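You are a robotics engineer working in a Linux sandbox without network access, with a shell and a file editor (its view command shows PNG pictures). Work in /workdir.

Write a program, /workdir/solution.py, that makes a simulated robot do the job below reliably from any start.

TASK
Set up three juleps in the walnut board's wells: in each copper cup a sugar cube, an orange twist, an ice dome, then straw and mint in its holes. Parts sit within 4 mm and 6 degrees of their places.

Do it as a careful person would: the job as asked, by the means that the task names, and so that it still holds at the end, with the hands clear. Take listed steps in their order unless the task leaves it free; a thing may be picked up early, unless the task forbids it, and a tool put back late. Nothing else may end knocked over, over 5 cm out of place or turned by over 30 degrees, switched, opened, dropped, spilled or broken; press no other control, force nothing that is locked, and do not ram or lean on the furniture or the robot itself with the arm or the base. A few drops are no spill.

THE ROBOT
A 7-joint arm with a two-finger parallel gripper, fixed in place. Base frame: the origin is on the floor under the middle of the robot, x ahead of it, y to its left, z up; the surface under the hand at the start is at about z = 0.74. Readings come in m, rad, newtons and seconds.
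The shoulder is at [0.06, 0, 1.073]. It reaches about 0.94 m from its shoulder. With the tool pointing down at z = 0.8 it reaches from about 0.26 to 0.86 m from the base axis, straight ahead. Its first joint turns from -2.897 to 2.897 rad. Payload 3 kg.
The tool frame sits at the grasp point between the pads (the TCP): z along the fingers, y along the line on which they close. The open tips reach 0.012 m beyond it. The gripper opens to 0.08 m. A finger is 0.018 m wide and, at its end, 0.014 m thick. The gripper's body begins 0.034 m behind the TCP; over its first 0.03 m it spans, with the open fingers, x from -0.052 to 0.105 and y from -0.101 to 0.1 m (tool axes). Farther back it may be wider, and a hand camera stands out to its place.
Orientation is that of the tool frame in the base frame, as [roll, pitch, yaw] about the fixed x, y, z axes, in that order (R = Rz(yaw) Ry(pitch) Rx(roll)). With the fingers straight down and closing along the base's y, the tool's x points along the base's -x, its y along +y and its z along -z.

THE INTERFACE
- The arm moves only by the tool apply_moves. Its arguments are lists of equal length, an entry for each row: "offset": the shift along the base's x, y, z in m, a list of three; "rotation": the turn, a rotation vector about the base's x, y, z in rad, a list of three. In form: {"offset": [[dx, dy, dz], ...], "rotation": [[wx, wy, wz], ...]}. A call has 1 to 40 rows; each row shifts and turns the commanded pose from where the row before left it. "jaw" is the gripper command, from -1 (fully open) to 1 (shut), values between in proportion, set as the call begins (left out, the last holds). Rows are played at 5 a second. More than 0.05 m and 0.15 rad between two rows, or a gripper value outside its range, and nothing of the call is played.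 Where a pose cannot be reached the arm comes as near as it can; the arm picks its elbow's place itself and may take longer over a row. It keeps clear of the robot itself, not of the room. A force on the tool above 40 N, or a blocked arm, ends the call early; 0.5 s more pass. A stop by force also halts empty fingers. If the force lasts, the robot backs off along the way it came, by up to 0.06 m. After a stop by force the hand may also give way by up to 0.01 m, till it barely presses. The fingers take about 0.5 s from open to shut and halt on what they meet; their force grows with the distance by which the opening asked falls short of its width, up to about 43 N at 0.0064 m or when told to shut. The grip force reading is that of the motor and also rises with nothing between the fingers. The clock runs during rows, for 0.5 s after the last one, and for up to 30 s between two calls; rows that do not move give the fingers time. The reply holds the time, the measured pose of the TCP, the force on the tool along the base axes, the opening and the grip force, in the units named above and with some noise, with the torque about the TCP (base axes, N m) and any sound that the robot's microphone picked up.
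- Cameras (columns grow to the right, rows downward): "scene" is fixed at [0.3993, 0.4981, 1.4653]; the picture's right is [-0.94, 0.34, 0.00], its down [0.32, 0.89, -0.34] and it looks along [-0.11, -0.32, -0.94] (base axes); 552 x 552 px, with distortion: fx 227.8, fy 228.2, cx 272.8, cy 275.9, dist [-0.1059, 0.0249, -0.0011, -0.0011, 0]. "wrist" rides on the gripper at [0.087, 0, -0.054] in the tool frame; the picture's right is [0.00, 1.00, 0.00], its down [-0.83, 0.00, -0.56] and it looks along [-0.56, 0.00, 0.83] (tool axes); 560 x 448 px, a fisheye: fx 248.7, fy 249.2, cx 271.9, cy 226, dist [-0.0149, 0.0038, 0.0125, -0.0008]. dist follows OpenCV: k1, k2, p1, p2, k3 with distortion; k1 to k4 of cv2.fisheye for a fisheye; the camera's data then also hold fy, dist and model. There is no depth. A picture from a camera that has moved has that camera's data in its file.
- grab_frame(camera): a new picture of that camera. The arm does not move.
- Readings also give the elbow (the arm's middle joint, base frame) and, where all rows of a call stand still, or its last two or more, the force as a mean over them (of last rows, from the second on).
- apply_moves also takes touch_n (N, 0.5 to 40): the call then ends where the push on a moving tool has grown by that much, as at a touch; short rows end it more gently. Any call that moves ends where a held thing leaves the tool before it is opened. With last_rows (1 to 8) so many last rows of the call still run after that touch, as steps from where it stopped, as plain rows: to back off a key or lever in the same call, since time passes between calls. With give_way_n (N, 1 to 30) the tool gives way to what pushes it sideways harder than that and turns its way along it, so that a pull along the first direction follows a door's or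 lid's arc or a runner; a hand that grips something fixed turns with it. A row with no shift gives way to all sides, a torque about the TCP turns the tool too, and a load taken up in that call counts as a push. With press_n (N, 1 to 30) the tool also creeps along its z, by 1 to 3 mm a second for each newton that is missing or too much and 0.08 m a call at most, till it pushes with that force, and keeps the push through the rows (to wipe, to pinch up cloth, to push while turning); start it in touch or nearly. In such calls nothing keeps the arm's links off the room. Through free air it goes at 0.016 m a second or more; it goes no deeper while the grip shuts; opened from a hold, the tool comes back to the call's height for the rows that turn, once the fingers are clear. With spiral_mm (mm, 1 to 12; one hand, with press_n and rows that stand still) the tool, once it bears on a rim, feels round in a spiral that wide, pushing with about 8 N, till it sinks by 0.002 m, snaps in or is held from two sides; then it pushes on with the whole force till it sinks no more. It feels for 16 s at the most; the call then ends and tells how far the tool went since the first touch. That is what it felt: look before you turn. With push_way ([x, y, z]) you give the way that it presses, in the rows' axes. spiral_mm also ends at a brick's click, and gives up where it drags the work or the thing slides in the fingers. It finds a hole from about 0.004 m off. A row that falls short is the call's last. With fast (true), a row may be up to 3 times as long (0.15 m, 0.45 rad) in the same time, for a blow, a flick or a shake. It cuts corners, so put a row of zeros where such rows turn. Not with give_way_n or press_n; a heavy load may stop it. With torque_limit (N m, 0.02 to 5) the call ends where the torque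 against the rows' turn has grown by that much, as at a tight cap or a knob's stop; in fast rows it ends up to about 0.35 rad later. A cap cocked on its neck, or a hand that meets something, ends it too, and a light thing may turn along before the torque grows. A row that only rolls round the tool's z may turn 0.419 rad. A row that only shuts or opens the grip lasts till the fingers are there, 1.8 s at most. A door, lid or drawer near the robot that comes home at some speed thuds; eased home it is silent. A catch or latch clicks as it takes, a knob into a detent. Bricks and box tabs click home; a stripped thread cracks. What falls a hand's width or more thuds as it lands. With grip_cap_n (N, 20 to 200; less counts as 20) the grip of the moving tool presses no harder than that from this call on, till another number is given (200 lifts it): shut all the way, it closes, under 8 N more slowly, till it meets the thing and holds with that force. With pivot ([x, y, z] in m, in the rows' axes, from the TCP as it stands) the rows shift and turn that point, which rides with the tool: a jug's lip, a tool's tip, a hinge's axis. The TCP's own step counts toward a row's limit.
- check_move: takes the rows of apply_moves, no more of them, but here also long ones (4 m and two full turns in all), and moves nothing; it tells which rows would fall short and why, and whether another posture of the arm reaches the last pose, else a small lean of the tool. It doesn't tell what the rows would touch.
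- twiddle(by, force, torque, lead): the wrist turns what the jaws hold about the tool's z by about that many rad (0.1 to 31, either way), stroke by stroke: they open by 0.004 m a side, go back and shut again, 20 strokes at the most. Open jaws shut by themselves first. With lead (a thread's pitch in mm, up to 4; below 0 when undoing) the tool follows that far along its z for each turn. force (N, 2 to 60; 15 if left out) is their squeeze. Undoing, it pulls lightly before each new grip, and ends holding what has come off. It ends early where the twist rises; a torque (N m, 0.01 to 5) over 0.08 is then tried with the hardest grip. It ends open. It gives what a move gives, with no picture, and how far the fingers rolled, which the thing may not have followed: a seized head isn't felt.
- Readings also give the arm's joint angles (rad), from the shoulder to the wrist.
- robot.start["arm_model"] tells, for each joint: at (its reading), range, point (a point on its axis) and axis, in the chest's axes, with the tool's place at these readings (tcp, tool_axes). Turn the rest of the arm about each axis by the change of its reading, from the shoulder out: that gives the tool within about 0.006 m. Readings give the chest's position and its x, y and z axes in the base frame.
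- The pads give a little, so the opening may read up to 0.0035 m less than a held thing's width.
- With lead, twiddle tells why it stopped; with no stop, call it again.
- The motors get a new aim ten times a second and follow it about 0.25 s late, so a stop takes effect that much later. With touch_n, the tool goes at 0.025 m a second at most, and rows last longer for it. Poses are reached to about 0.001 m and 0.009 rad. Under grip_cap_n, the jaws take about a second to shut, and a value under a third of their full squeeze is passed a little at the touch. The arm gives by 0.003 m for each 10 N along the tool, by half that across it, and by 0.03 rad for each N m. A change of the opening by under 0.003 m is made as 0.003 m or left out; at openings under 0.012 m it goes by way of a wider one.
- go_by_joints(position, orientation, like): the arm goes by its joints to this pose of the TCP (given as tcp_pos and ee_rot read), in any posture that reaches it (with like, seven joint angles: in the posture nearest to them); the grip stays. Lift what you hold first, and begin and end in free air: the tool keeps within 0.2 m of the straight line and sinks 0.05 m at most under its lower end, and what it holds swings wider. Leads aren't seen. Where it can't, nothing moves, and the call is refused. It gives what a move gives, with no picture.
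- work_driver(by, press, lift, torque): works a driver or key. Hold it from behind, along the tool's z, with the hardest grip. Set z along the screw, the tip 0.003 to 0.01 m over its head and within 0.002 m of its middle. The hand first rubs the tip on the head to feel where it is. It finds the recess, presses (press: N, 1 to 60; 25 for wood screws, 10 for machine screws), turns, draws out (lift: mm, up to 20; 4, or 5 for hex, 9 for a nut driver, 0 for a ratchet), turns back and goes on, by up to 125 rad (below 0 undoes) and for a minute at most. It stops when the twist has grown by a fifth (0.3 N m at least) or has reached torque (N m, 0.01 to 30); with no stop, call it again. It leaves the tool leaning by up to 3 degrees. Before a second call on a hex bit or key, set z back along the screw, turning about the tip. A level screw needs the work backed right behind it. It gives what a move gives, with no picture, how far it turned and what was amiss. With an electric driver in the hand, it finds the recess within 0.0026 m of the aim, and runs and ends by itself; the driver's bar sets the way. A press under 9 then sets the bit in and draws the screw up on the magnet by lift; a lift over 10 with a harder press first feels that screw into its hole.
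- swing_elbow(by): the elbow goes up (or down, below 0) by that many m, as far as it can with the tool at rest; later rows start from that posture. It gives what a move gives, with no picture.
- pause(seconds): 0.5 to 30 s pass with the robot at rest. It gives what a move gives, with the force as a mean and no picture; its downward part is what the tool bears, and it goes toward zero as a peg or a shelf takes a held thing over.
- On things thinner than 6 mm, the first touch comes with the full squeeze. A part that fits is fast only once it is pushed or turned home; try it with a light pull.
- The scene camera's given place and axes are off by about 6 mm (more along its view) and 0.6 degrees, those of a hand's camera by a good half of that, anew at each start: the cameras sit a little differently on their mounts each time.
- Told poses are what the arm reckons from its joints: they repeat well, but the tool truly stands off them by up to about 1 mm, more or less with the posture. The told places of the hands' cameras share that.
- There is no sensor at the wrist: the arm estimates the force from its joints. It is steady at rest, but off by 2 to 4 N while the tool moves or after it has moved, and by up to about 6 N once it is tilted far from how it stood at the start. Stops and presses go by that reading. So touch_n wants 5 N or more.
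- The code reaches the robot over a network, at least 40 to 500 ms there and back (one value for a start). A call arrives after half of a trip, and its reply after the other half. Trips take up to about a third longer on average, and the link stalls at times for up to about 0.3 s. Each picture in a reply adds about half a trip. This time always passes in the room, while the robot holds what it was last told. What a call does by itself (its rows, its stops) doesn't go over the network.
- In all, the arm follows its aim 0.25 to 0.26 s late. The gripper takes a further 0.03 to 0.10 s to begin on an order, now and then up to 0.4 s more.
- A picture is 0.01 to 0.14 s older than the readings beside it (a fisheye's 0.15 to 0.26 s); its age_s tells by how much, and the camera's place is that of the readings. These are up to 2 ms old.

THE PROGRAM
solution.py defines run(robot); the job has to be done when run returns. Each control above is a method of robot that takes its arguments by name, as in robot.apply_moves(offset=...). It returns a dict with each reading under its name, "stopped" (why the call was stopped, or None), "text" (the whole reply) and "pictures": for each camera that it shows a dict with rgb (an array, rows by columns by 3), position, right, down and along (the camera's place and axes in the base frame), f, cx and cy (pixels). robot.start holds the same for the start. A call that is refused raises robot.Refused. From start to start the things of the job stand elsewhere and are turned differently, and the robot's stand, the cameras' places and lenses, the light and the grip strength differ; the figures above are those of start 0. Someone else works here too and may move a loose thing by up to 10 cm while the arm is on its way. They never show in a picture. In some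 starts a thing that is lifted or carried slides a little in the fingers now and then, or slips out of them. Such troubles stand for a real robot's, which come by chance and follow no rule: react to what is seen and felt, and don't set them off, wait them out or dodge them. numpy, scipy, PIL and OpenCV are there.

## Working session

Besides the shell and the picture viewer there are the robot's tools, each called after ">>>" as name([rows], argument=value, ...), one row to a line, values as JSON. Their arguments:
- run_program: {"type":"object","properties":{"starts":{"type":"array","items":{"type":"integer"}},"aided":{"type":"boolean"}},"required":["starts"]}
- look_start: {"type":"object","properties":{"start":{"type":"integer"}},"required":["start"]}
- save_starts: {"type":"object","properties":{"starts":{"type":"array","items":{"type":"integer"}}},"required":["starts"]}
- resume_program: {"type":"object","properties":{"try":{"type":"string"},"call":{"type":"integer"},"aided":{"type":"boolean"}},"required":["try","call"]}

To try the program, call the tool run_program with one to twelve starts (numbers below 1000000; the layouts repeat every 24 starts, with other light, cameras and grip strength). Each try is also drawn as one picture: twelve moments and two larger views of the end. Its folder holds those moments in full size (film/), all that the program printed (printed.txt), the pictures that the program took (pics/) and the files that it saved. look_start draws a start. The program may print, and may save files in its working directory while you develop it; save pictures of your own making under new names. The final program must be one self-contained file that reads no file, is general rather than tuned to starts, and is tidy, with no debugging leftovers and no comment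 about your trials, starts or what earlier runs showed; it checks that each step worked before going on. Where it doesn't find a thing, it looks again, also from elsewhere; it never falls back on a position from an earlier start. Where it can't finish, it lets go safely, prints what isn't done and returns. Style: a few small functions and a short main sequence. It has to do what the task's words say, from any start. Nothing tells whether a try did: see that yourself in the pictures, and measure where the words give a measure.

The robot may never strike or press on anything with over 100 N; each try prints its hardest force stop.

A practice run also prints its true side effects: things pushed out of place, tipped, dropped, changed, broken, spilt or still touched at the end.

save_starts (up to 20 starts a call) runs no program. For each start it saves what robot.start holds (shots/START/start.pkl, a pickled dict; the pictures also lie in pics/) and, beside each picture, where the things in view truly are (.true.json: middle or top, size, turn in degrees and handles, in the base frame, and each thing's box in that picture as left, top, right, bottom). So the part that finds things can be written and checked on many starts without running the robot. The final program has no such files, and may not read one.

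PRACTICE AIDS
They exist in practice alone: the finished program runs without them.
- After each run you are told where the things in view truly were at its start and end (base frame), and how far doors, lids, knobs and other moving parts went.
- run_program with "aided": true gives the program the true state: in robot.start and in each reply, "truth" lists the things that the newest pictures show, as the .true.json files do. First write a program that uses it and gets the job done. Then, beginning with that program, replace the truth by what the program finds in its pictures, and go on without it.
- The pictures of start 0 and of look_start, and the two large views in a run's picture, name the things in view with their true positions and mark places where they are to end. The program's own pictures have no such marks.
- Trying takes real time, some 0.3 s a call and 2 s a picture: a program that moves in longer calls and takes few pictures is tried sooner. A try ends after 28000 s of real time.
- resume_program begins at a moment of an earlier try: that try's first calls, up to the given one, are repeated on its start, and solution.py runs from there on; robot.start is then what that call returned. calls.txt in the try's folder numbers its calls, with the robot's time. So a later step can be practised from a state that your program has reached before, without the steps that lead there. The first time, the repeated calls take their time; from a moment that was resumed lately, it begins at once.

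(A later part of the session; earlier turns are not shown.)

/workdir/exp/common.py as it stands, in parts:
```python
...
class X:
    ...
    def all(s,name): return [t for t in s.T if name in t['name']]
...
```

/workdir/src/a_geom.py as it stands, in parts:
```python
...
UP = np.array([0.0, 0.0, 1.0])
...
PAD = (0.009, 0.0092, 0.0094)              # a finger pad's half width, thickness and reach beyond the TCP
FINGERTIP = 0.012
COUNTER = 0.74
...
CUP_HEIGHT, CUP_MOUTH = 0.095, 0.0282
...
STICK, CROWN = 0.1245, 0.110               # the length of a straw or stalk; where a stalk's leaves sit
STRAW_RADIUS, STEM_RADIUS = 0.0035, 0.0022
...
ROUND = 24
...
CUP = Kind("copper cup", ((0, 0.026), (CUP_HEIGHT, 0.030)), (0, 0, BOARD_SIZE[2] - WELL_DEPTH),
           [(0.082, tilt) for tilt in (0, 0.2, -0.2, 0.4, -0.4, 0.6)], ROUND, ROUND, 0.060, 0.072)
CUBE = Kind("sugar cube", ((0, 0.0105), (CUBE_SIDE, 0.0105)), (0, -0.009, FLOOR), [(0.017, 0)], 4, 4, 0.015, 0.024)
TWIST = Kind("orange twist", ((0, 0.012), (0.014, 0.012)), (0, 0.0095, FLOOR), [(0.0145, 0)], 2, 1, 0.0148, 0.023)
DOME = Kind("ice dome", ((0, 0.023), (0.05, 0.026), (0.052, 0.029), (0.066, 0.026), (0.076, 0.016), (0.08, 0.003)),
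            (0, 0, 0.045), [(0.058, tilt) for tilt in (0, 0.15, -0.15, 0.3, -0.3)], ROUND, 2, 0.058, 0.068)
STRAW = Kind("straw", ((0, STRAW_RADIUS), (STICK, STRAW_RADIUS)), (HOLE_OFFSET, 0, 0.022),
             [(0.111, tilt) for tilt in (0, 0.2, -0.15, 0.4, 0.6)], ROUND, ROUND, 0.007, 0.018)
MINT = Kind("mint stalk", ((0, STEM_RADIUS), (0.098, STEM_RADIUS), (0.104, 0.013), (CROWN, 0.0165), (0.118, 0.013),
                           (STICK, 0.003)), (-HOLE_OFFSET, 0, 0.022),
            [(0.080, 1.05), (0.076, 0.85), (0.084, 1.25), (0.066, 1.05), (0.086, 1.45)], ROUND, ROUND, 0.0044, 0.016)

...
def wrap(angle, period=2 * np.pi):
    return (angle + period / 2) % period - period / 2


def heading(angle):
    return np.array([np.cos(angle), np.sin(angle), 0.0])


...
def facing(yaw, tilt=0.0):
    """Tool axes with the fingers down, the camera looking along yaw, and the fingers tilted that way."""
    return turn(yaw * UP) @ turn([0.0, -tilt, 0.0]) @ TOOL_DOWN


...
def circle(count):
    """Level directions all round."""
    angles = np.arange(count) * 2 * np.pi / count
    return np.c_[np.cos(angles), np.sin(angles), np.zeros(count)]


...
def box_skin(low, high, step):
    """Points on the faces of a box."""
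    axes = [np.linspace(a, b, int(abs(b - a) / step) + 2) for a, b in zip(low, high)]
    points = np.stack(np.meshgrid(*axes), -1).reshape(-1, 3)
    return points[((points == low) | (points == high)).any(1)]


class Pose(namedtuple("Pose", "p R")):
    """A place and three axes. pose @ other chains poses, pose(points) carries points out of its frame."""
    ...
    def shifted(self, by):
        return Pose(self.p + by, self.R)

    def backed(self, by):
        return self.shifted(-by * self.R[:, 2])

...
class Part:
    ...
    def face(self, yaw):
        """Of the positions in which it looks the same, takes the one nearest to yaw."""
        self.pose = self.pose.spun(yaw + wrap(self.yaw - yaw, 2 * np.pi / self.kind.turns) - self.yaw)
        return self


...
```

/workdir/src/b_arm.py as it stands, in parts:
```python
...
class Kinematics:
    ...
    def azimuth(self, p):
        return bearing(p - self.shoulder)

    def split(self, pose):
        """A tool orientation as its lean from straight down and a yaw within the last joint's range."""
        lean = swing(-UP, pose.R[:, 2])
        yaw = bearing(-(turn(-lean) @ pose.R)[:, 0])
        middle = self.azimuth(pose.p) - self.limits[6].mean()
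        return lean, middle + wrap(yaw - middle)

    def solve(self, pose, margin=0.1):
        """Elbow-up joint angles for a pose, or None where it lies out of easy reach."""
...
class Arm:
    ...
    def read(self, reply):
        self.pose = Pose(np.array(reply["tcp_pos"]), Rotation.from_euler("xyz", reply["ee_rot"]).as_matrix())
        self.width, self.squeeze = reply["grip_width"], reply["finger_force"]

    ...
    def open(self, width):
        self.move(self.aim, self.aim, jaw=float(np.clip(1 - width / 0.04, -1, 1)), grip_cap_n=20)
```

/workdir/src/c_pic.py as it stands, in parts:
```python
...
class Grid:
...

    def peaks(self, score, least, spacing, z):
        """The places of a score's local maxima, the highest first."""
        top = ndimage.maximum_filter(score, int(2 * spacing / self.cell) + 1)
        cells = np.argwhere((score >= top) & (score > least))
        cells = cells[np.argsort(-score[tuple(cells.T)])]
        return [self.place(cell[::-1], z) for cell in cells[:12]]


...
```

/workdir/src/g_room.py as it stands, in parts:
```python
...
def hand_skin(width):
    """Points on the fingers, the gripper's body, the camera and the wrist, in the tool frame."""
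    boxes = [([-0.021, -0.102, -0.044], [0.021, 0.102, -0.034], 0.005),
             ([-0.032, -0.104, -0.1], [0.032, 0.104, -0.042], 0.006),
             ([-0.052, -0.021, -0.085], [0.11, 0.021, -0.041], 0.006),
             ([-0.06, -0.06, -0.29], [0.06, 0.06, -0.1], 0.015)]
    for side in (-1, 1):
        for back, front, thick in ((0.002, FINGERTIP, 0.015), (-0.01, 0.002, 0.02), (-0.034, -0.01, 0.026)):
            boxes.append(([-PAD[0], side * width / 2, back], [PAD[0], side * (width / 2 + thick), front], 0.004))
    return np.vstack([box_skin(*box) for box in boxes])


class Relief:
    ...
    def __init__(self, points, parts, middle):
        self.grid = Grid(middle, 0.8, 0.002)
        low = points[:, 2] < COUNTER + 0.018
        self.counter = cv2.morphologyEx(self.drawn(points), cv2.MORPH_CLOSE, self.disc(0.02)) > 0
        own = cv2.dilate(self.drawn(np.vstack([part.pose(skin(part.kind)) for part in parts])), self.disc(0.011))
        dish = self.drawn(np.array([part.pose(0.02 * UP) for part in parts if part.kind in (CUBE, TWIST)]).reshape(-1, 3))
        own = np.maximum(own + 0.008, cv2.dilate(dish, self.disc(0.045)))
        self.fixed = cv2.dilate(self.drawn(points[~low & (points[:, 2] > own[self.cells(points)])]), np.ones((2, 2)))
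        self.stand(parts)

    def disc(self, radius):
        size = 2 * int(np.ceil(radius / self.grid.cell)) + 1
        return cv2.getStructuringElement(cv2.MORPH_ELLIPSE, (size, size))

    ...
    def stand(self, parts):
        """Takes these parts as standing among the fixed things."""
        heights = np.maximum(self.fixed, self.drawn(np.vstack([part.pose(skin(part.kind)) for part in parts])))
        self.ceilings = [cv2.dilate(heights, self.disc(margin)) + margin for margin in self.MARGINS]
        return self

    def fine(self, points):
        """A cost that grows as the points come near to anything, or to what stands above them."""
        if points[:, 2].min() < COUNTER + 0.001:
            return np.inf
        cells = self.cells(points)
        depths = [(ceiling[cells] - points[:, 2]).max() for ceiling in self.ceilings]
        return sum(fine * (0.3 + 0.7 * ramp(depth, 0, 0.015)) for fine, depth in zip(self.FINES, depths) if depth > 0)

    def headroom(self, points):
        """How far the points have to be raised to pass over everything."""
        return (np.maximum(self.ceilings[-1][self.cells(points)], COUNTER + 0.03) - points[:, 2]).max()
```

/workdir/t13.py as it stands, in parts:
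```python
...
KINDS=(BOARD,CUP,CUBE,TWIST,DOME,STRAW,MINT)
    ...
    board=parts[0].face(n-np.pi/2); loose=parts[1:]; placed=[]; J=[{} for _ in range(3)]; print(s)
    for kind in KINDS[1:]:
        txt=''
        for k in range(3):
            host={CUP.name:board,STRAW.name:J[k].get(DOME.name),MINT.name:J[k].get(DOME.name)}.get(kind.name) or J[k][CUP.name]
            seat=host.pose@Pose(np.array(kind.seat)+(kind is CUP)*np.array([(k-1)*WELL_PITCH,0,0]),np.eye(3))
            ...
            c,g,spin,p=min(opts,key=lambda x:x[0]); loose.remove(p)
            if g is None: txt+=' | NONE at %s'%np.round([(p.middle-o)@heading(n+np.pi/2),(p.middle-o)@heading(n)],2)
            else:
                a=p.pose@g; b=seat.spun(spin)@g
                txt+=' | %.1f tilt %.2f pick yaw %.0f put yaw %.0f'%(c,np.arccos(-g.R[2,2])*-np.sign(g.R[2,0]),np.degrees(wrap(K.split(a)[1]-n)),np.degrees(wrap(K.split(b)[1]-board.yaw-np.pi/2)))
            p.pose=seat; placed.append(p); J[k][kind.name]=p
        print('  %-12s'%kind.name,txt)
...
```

```bash
cd /workdir && python - <<'E'
s=open('/workdir/src/g_room.py').read()
s=s.replace('''             ([-0.06, -0.06, -0.29], [0.06, 0.06, -0.1], 0.015)]
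''','''             ]
''').replace('''0.006),
             ]''','''0.006)]''').replace('''    return np.vstack([box_skin(*box) for box in boxes])''','''    wrist = [radius * circle(40) - back * UP for back, radius in zip(np.arange(0.1, 0.3, 0.01), [0.047] * 5 + [0.062] * 15)]
    return np.vstack([box_skin(*box) for box in boxes] + wrist)''')
s=s.replace('''    def headroom(self''','''    def open_spots(self):
        """Places on the bare counter, those with the most room round them first."""
        def room(blocked):
            return cv2.distanceTransform(np.uint8(~blocked), cv2.DIST_L2, 5) * self.grid.cell

        level = np.minimum(room(~self.counter), room(self.taken | (self.ceilings[0] > 0)))
        return self.grid.peaks(np.minimum(level, 0.09) + 0.2 * np.minimum(room(self.ceilings[0] > COUNTER + 0.04), 0.2)
                               + 0.01 * level, 0.06, 0.02, COUNTER, most=60)

    def headroom(self''')
s=s.replace('''        own = np.maximum(own + 0.008, cv2.dilate(dish, self.disc(0.045)))
''','''        dish = cv2.dilate(dish, self.disc(0.045))
        self.taken = (dish > 0) | (own > COUNTER + 0.06)
        own = np.maximum(own + 0.008, dish)
''')
open('/workdir/src/g_room.py','w').write(s)
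s=open('/workdir/src/c_pic.py').read()
s=s.replace("def peaks(self, score, least, spacing, z):","def peaks(self, score, least, spacing, z, most=12):").replace("cells[:12]","cells[:most]")
open('/workdir/src/c_pic.py','w').write(s)
s=open('/workdir/src/a_geom.py').read()
s=s.replace("[(0.080, 1.05), (0.076, 0.85), (0.084, 1.25), (0.066, 1.05), (0.086, 1.45)]","[(0.080, 1.0), (0.076, 0.8), (0.084, 1.2), (0.066, 1.0), (0.086, 1.45)]")
open('/workdir/src/a_geom.py','w').write(s)
E
cat > src/h_plan.py <<'E'


# ------------------------------------------------------------------ choosing a grip

def tips(pose):
    """The corners of the fingertips, seen along the line on which they close."""
    return pose([[-PAD[0], 0, FINGERTIP], [PAD[0], 0, FINGERTIP]])


def grasp_on(kind, height, tilt, yaw):
    """The tool's pose in a part's frame. A stalk is taken near the fingertips, so that they clear the counter."""
    grasp = Pose(height * UP, facing(yaw, tilt))
    if kind is MINT:
        return grasp.shifted(heading(yaw) * (0.008 - (tips(grasp) @ heading(yaw)).max()))
    return grasp


def crown_grasps(stalk):
    """Tool poses that take a lying stalk by its leaves from any side, with the fingers beside its stem."""
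    crown, poses = stalk.pose(CROWN * UP), []
    for yaw in np.arange(ROUND) * 2 * np.pi / ROUND:
        across, along = -stalk.way @ heading(yaw), abs(stalk.way @ heading(yaw + np.pi / 2)) + 1e-6
        aside = max(0.0, PAD[0] + 0.002 + (STEM_RADIUS - np.hypot(0.010 * along, 0.016 * across) * abs(across)) / along)
        for tilt in (0.0, 0.25, -0.25, 0.5, -0.5):
            pose = Pose(crown - np.sign(across) * aside * heading(yaw), facing(yaw, tilt))
            poses.append(pose.shifted(UP * (crown[2] - 0.011 - tips(pose)[:, 2].min())))
    return poses


def parting(kind):
    """The opening that lets go of a part."""
    return kind.opening if kind in (CUP, DOME) else kind.width + 0.005


def release_pose(kind, seat, grasp):
    """The tool's pose for letting go of a part over its seat, with the fingertips just clear of a cup's rim."""
    pose = seat @ grasp
    if kind in (CUBE, TWIST, DOME):
        rim = seat.p[2] - kind.seat[2] + CUP_HEIGHT
        return pose.shifted(UP * (rim + 0.0015 - tips(pose)[:, 2].min()))
    return pose.shifted(UP * {STRAW.name: 0.002, MINT.name: 0.028}.get(kind.name, 0.0))


class Planner:
    """Weighs tool poses by the room round the hand and by the arm's reach."""
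    LIMIT = 9.0

    def __init__(self, joints, relief):
        self.joints, self.relief = joints, relief

    def cost(self, pose, hand):
        lean = np.arccos(np.clip(-pose.R[2, 2], -1, 1))
        if lean > 1.55:
            return np.inf
        return max(self.relief.fine(pose(hand)), self.relief.fine(pose.backed(0.04)(hand))) + 0.3 * lean ** 2

    def reaches(self, pose):
        inward = -0.02 * heading(self.joints.azimuth(pose.p))
        return all(self.joints.solve(near) is not None
                   for near in (pose, pose.backed(0.04), pose.shifted(0.05 * UP), pose.shifted(0.12 * UP + inward)))

    def costs(self, poses, opening, within=4.0):
        """The cost of each pose; those out of reach, and those much worse than the best, count as impossible."""
        hand = hand_skin(opening)
        costs, best = np.array([self.cost(pose, hand) for pose in poses]), np.inf
        for k in np.argsort(costs):
            if costs[k] < min(self.LIMIT, best + within) and self.reaches(poses[k]):
                best = min(best, costs[k])
            else:
                costs[k] = np.inf
        return costs

    def best(self, poses, opening):
        """The least cost among the poses, and the pose that has it."""
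        costs = self.costs(poses, opening, 0.0)
        return costs.min(), poses[costs.argmin()]

    def grasp(self, part, seat, at_pick, at_seat):
        """The cost of the best way to take a part to its seat, the grasp, and the seat's turn that goes with it,
        given what else stands about at either end."""
        kind, best = part.kind, (np.inf, None, 0.0)
        yaws = np.arange(kind.sides) * 2 * np.pi / kind.sides + (np.pi / 2 if kind is TWIST else 0.0) * 2
        spin = np.abs(wrap(yaws[:, None] - yaws))
        alike = np.abs(wrap(spin, 2 * np.pi / kind.turns)) < 1e-6
        turning = np.where(alike, 0.0 if kind.turns == ROUND else 2.0 * (spin > 0.1), np.inf)
        grasps = [[grasp_on(kind, *grip, yaw) for yaw in yaws] for grip in kind.grips]
        self.relief.stand(at_pick)
        picks = [self.costs([part.pose @ grasp for grasp in row], kind.opening) + 0.1 * rank
                 for rank, row in enumerate(grasps)]
        self.relief.stand(at_seat)
        for row, pick in zip(grasps, picks):
            if pick.min() < best[0]:
                total = pick[:, None] + turning + self.costs([release_pose(kind, seat, g) for g in row], parting(kind))
                i, j = np.unravel_index(total.argmin(), total.shape)
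                if total[i, j] < best[0]:
                    best = total[i, j], row[i], yaws[j] - yaws[i]
        return best
E
sed -i 's/ + (np.pi \/ 2 if kind is TWIST else 0.0) \* 2//' src/h_plan.py
python - <<'E'
s=open('/workdir/t13.py').read()
s=s.replace("""    for kind in KINDS[1:]:
        txt=''
        for k in range(3):
""","""    if abs(wrap(board.yaw-n+np.pi/2))>1.05: board.face(n)
    for kind,ks in [(k,(2,1,0)) for k in KINDS[1:5]]+[(kd,(k,)) for k in (2,1,0) for kd in (STRAW,MINT)]:
        txt=''
        for k in ks:
""").replace("""if g is None: txt+=' | NONE at %s'%np.round([(p.middle-o)@heading(n+np.pi/2),(p.middle-o)@heading(n)],2)""","""if g is None:
                txt+=' | NONE at %s'%np.round([(p.middle-o)@heading(n+np.pi/2),(p.middle-o)@heading(n)],2)
                if kind is MINT:
                    rel.stand([board]+loose+placed); c,a=pl.best(crown_grasps(p),0.042); txt+=' crown %.1f yaw %.0f lean %.2f'%(c,np.degrees(wrap(K.split(a)[1]-n)),np.linalg.norm(K.split(a)[0]))
                    txt+=' puts '+str([round(float(pl.best([release_pose(kind,seat,grasp_on(kind,*gr,y)) for y in np.arange(24)*np.pi/12],parting(kind))[0]),1) for gr in kind.grips])""")
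open('/workdir/t13.py','w').write(s)
E
python t13.py 51 57 64 70 | grep -v -e cup -e dome
```

```text
51
  sugar cube    | 2.7 tilt -0.00 pick yaw 84 put yaw 90 | 2.7 tilt -0.00 pick yaw 98 put yaw 90 | 0.1 tilt -0.00 pick yaw 91 put yaw 90
  orange twist  | 3.0 tilt -0.00 pick yaw -101 put yaw -90 | 3.0 tilt -0.00 pick yaw -92 put yaw -90 | 0.4 tilt -0.00 pick yaw -98 put yaw -90
  straw         | 0.4 tilt 0.40 pick yaw -47 put yaw -90
  mint stalk    | 0.6 tilt 0.80 pick yaw -77 put yaw -75
  straw         | 0.6 tilt 0.40 pick yaw -17 put yaw -90
  mint stalk    | 0.6 tilt 0.80 pick yaw -137 put yaw -75
  straw         | 0.6 tilt 0.60 pick yaw -2 put yaw -90
  mint stalk    | NONE at [-0.02  0.1 ] crown 0.2 yaw -2 lean 0.25 puts [inf, 0.4, inf, inf, inf]
  20s
57
  sugar cube    | 2.7 tilt -0.00 pick yaw 92 put yaw 90 | 2.7 tilt -0.00 pick yaw -74 put yaw -90 | 0.8 tilt -0.00 pick yaw -81 put yaw -90
  orange twist  | 3.0 tilt -0.00 pick yaw -82 put yaw -90 | 3.0 tilt -0.00 pick yaw -88 put yaw -90 | 0.0 tilt -0.00 pick yaw -94 put yaw -90
  straw         | 0.0 tilt -0.00 pick yaw -43 put yaw -90
  mint stalk    | 5.9 tilt 1.45 pick yaw 31 put yaw 90
  straw         | 0.0 tilt -0.00 pick yaw -43 put yaw -90
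  mint stalk    | NONE at [-0.07  0.11] crown 3.3 yaw -43 lean 0.50 puts [inf, inf, inf, inf, inf]
  straw         | 0.0 tilt -0.00 pick yaw -43 put yaw -90
  mint stalk    | NONE at [-0.22  0.11] crown 0.7 yaw 17 lean 0.00 puts [5.2, 5.1, 5.3, 5.2, 5.5]
  15s
64
  sugar cube    | 2.7 tilt -0.00 pick yaw 65 put yaw 90 | 0.0 tilt -0.00 pick yaw 71 put yaw 90 | 0.7 tilt -0.00 pick yaw 58 put yaw 90
  orange twist  | 3.0 tilt -0.00 pick yaw 57 put yaw 90 | 0.0 tilt -0.00 pick yaw 63 put yaw 90 | 0.0 tilt -0.00 pick yaw -129 put yaw -90
  straw         | 0.0 tilt -0.00 pick yaw 45 put yaw -90
  mint stalk    | NONE at [-0.29 -0.28] crown 0.1 yaw 165 lean 0.50 puts [2.2, 2.1, 2.3, 2.2, 5.5]
  straw         | 0.0 tilt -0.00 pick yaw 0 put yaw -90
  mint stalk    | NONE at [-0.06  0.11] crown inf yaw 0 lean 0.00 puts [2.2, 2.1, 2.3, 2.2, 5.5]
  straw         | 0.0 tilt -0.00 pick yaw 0 put yaw -90
  mint stalk    | NONE at [-0.08  0.09] crown inf yaw 0 lean 0.00 puts [inf, 5.1, inf, inf, inf]
  16s
70
  sugar cube    | 2.7 tilt -0.00 pick yaw -92 put yaw -90 | 3.1 tilt -0.00 pick yaw 12 put yaw 0 | NONE at [-0.24 -0.06]
  orange twist  | 3.0 tilt -0.00 pick yaw -97 put yaw -90 | NONE at [-0.28 -0.01] | NONE at [-0.28 -0.06]
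  straw         | 0.0 tilt -0.00 pick yaw 44 put yaw -90
  mint stalk    | 2.3 tilt 1.00 pick yaw -107 put yaw -45
  straw         | 0.0 tilt -0.00 pick yaw -1 put yaw -90
  mint stalk    | NONE at [-0.02  0.08] crown 1.1 yaw 149 lean 0.50 puts [inf, inf, inf, inf, inf]
  straw         | 0.0 tilt -0.00 pick yaw -1 put yaw -90
  mint stalk    | NONE at [-0.26  0.06] crown 0.0 yaw 14 lean 0.00 puts [inf, inf, inf, inf, inf]
  16s
```

```bash
cd /workdir && ls && wc -l src/*.py && cat src/a_geom.py src/b_arm.py
```

```text
base.py
cam.py
data
dev.py
exp
mk.sh
old
pics
runs
shots
solution.py
src
start0
survey_prog.py
t1.py
t10.py
t11.py
t12.py
t13.py
t14.py
t2.py
t3.py
t4.py
t5.py
t6.py
t7.py
t8.py
t9.py
tools_show.py
toy
v
vw.py
  165 src/a_geom.py
  103 src/b_arm.py
  138 src/c_pic.py
   89 src/d_cal.py
  190 src/e_find.py
  159 src/f_stick.py
  125 src/g_room.py
   97 src/h_plan.py
 1066 total
"""Sets up three juleps in the walnut board's wells, as the recipe card shows them.

The hand camera surveys the counter and finds the parts. Each part is then looked at closely, gripped in
a way that keeps the hand clear at both ends, put in its place and checked there.
"""
from collections import namedtuple

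import cv2
import numpy as np
from scipy import ndimage
from scipy.optimize import least_squares
from scipy.spatial.transform import Rotation

UP = np.array([0.0, 0.0, 1.0])
TOOL_DOWN = np.diag([-1.0, 1.0, -1.0])
LENS = np.array([0.087, 0.0, -0.054])      # the hand camera's nominal place in the tool frame
PAD = (0.009, 0.0092, 0.0094)              # a finger pad's half width, thickness and reach beyond the TCP
FINGERTIP = 0.012

COUNTER = 0.74
FLOOR = 0.004                              # the thickness of a cup's floor, of the dish and of the ice pan
BOARD_SIZE = (0.135, 0.0475, 0.022)        # half length, half width, height
WELL_PITCH, WELL_RADIUS, WELL_DEPTH = 0.088, 0.0264, 0.010
CUP_HEIGHT, CUP_MOUTH = 0.095, 0.0282
HOLE_HEIGHT, HOLE_OFFSET, HOLE_RADIUS = 0.078, 0.0125, 0.0041
CUBE_SIDE, TWIST_TOP = 0.015, 0.0115
STICK, CROWN = 0.1245, 0.110               # the length of a straw or stalk; where a stalk's leaves sit
STRAW_RADIUS, STEM_RADIUS = 0.0035, 0.0022

# outline: (height, radius) pairs. seat: where its foot belongs, in the frame of what carries it.
# grips: (height, tilt of the tool) pairs, the best first. sides: from how many sides it can be gripped.
# turns: in how many positions round its axis it looks the same. width: between the pads. opening: to reach round it.
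Kind = namedtuple("Kind", "name outline seat grips sides turns width opening")
ROUND = 24
BOARD = Kind("walnut board", None, None, None, 0, 2, 0.0, 0.0)
CUP = Kind("copper cup", ((0, 0.026), (CUP_HEIGHT, 0.030)), (0, 0, BOARD_SIZE[2] - WELL_DEPTH),
           [(0.082, tilt) for tilt in (0, 0.2, -0.2, 0.4, -0.4, 0.6)], ROUND, ROUND, 0.060, 0.072)
CUBE = Kind("sugar cube", ((0, 0.0105), (CUBE_SIDE, 0.0105)), (0, -0.009, FLOOR), [(0.017, 0)], 4, 4, 0.015, 0.024)
TWIST = Kind("orange twist", ((0, 0.012), (0.014, 0.012)), (0, 0.0095, FLOOR), [(0.0145, 0)], 2, 1, 0.0148, 0.023)
DOME = Kind("ice dome", ((0, 0.023), (0.05, 0.026), (0.052, 0.029), (0.066, 0.026), (0.076, 0.016), (0.08, 0.003)),
            (0, 0, 0.045), [(0.058, tilt) for tilt in (0, 0.15, -0.15, 0.3, -0.3)], ROUND, 2, 0.058, 0.068)
STRAW = Kind("straw", ((0, STRAW_RADIUS), (STICK, STRAW_RADIUS)), (HOLE_OFFSET, 0, 0.022),
             [(0.111, tilt) for tilt in (0, 0.2, -0.15, 0.4, 0.6)], ROUND, ROUND, 0.007, 0.018)
MINT = Kind("mint stalk", ((0, STEM_RADIUS), (0.098, STEM_RADIUS), (0.104, 0.013), (CROWN, 0.0165), (0.118, 0.013),
                           (STICK, 0.003)), (-HOLE_OFFSET, 0, 0.022),
            [(0.080, 1.0), (0.076, 0.8), (0.084, 1.2), (0.066, 1.0), (0.086, 1.45)], ROUND, ROUND, 0.0044, 0.016)


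# ------------------------------------------------------------------ geometry

def unit(v):
    v = np.asarray(v, float)
    return v / (np.linalg.norm(v, axis=-1, keepdims=True) + 1e-12)


def turn(vector):
    return cv2.Rodrigues(np.asarray(vector, float))[0]


def turn_vector(matrix):
    return Rotation.from_matrix(matrix).as_rotvec()


def wrap(angle, period=2 * np.pi):
    return (angle + period / 2) % period - period / 2


def heading(angle):
    return np.array([np.cos(angle), np.sin(angle), 0.0])


def bearing(v):
    return np.arctan2(v[1], v[0])


def at_height(p, z):
    return np.array([p[0], p[1], z])


def apart(a, b):
    """Distance between two places, seen from above."""
    return np.hypot(a[0] - b[0], a[1] - b[1])


def facing(yaw, tilt=0.0):
    """Tool axes with the fingers down, the camera looking along yaw, and the fingers tilted that way."""
    return turn(yaw * UP) @ turn([0.0, -tilt, 0.0]) @ TOOL_DOWN


def swing(a, b):
    """The shortest rotation vector that turns direction a into direction b."""
    axis = np.cross(a, b)
    return unit(axis) * np.arctan2(np.linalg.norm(axis), np.dot(a, b))


def ramp(x, low, high):
    """Goes from 0 at low to 1 at high."""
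    return np.clip((x - low) / (high - low), 0.0, 1.0)


def circle(count):
    """Level directions all round."""
    angles = np.arange(count) * 2 * np.pi / count
    return np.c_[np.cos(angles), np.sin(angles), np.zeros(count)]


def ring_round(way, radius):
    """Eight offsets round a direction."""
    return radius * circle(8) @ turn(swing(UP, way)).T


def box_skin(low, high, step):
    """Points on the faces of a box."""
    axes = [np.linspace(a, b, int(abs(b - a) / step) + 2) for a, b in zip(low, high)]
    points = np.stack(np.meshgrid(*axes), -1).reshape(-1, 3)
    return points[((points == low) | (points == high)).any(1)]


class Pose(namedtuple("Pose", "p R")):
    """A place and three axes. pose @ other chains poses, pose(points) carries points out of its frame."""

    def __matmul__(self, other):
        return Pose(self.p + self.R @ other.p, self.R @ other.R)

    def __call__(self, points):
        return self.p + np.asarray(points) @ self.R.T

    def inverse(self):
        return Pose(-self.p @ self.R, self.R.T)

    def shifted(self, by):
        return Pose(self.p + by, self.R)

    def backed(self, by):
        return self.shifted(-by * self.R[:, 2])

    def spun(self, angle):
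        return Pose(self.p, self.R @ turn(angle * UP))


class Part:
    """A thing of the job. Its frame sits under its middle, z along its axis, x to the right once it is in place."""

    def __init__(self, kind, foot, yaw=0.0, way=UP, quality=1.0):
        self.kind, self.quality = kind, quality
        self.pose = Pose(np.array(foot, float), turn(swing(UP, way)) @ turn(yaw * UP))

    foot = property(lambda self: self.pose.p)
    way = property(lambda self: self.pose.R[:, 2])
    yaw = property(lambda self: bearing(self.pose.R[:, 0]))
    middle = property(lambda self: self.pose(UP * (self.kind.outline[-1][0] / 2 if self.kind.outline else 0.0)))

    def face(self, yaw):
        """Of the positions in which it looks the same, takes the one nearest to yaw."""
        self.pose = self.pose.spun(yaw + wrap(self.yaw - yaw, 2 * np.pi / self.kind.turns) - self.yaw)
        return self


def skin(kind, step=0.0015):
    """Points on the surface of a thing, in its own frame."""
    if kind is BOARD:
        return box_skin([-BOARD_SIZE[0], -BOARD_SIZE[1], BOARD_SIZE[2]], BOARD_SIZE, step)
    corners = np.array([(0.0, 0.0), *kind.outline, (kind.outline[-1][0], 0.0)])
    rings = np.vstack([np.linspace(a, b, int(np.linalg.norm(b - a) / step) + 2) for a, b in zip(corners, corners[1:])])
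    return np.vstack([height * UP + radius * circle(int(2 * np.pi * radius / step) + 3) for height, radius in rings])


# ------------------------------------------------------------------ the arm

class Kinematics:
    """The arm's joints, to tell beforehand which poses it can reach."""

    def __init__(self, start):
        model = start["arm_model"]
        chest = np.array(start["chest position"])
        self.zero = np.array(model["at"])
        self.limits = np.array(model["range"])
        self.points = np.array(model["point"]) + chest
        self.axes = unit(model["axis"])
        self.tcp = np.array(model["tcp"]) + chest
        self.tool = Rotation.from_euler("xyz", start["ee_rot"]).as_matrix()
        self.shoulder = self.points[0]

    def forward(self, q):
        R, t, points, axes = np.eye(3), np.zeros(3), [], []
        for point, axis, angle in zip(self.points, self.axes, q - self.zero):
            points.append(R @ point + t)
            axes.append(R @ axis)
            R = R @ turn(axis * angle)
            t = points[-1] - R @ point
        return R @ self.tcp + t, R @ self.tool, np.array(points), np.array(axes)

    def azimuth(self, p):
        return bearing(p - self.shoulder)

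    def split(self, pose):
        """A tool orientation as its lean from straight down and a yaw within the last joint's range."""
        lean = swing(-UP, pose.R[:, 2])
        yaw = bearing(-(turn(-lean) @ pose.R)[:, 0])
        middle = self.azimuth(pose.p) - self.limits[6].mean()
        return lean, middle + wrap(yaw - middle)

    def solve(self, pose, margin=0.1):
        """Elbow-up joint angles for a pose, or None where it lies out of easy reach."""
        low, high = self.limits[:, 0] + margin, self.limits[:, 1] - margin
        low[3] = 0.62
        low[2], high[2] = -0.8, 0.8
        azimuth = self.azimuth(pose.p)
        q = np.array([azimuth, 0.4, 0.0, 1.9, 0.0, 0.8, azimuth - self.split(pose)[1]])
        for _ in range(60):
            q = np.clip(q, low, high)
            here, axes_now, points, axes = self.forward(q)
            error = np.r_[pose.p - here, 0.3 * turn_vector(pose.R @ axes_now.T)]
            if np.linalg.norm(error) < 5e-4:
                return q
            J = np.vstack([np.cross(axes, here - points).T, 0.3 * axes.T])
            step = J.T @ np.linalg.solve(J @ J.T + 2e-4 * np.eye(6), error)
            J[:, ((q <= low) & (step < 0)) | ((q >= high) & (step > 0))] = 0.0
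            step = J.T @ np.linalg.solve(J @ J.T + 2e-4 * np.eye(6), error)
            q = q + step * min(1.0, 0.4 / (np.abs(step).max() + 1e-9))
        return None


class Arm:
    """Moves the tool to absolute poses and keeps the newest readings."""

    def __init__(self, robot):
        self.robot = robot
        self.joints = Kinematics(robot.start)
        self.read(robot.start)
        self.aim = self.pose

    def read(self, reply):
        self.pose = Pose(np.array(reply["tcp_pos"]), Rotation.from_euler("xyz", reply["ee_rot"]).as_matrix())
        self.width, self.squeeze = reply["grip_width"], reply["finger_force"]

    def steps(self, start, end, stride):
        """Poses from start to end, near enough to each other to be rows."""
        (lean0, yaw0), (lean1, yaw1) = self.joints.split(start), self.joints.split(end)
        angle = np.linalg.norm(lean1 - lean0) + abs(yaw1 - yaw0)
        count = int(np.ceil(max(np.linalg.norm(end.p - start.p) / stride, angle / 0.14, 1)))
        return [Pose(start.p + (end.p - start.p) * s,
                     turn(lean0 + (lean1 - lean0) * s) @ facing(yaw0 + (yaw1 - yaw0) * s))
                for s in np.arange(1, count + 1) / count]

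    def move(self, *poses, stride=0.04, **options):
        """Goes through the poses; tells whether the last one was reached."""
        path = [self.aim]
        for pose in poses:
            path += self.steps(path[-1], pose, stride)
        for first in range(0, len(path) - 1, 40):
            part = path[first:first + 41]
            reply = self.robot.apply_moves(
                offset=[(b.p - a.p).tolist() for a, b in zip(part, part[1:])],
                rotation=[turn_vector(b.R @ a.R.T).tolist() for a, b in zip(part, part[1:])], **options)
            self.read(reply)
            self.aim = part[-1]
            if reply["stopped"] or np.linalg.norm(self.pose.p - self.aim.p) > 0.008:
                self.aim = self.pose
                return False
        return True

    def feel(self, *poses):
        """Goes slowly through the poses; tells whether it got there without touching anything."""
        return self.move(*poses, touch_n=6)

    def open(self, width):
        self.move(self.aim, self.aim, jaw=float(np.clip(1 - width / 0.04, -1, 1)), grip_cap_n=20)
```

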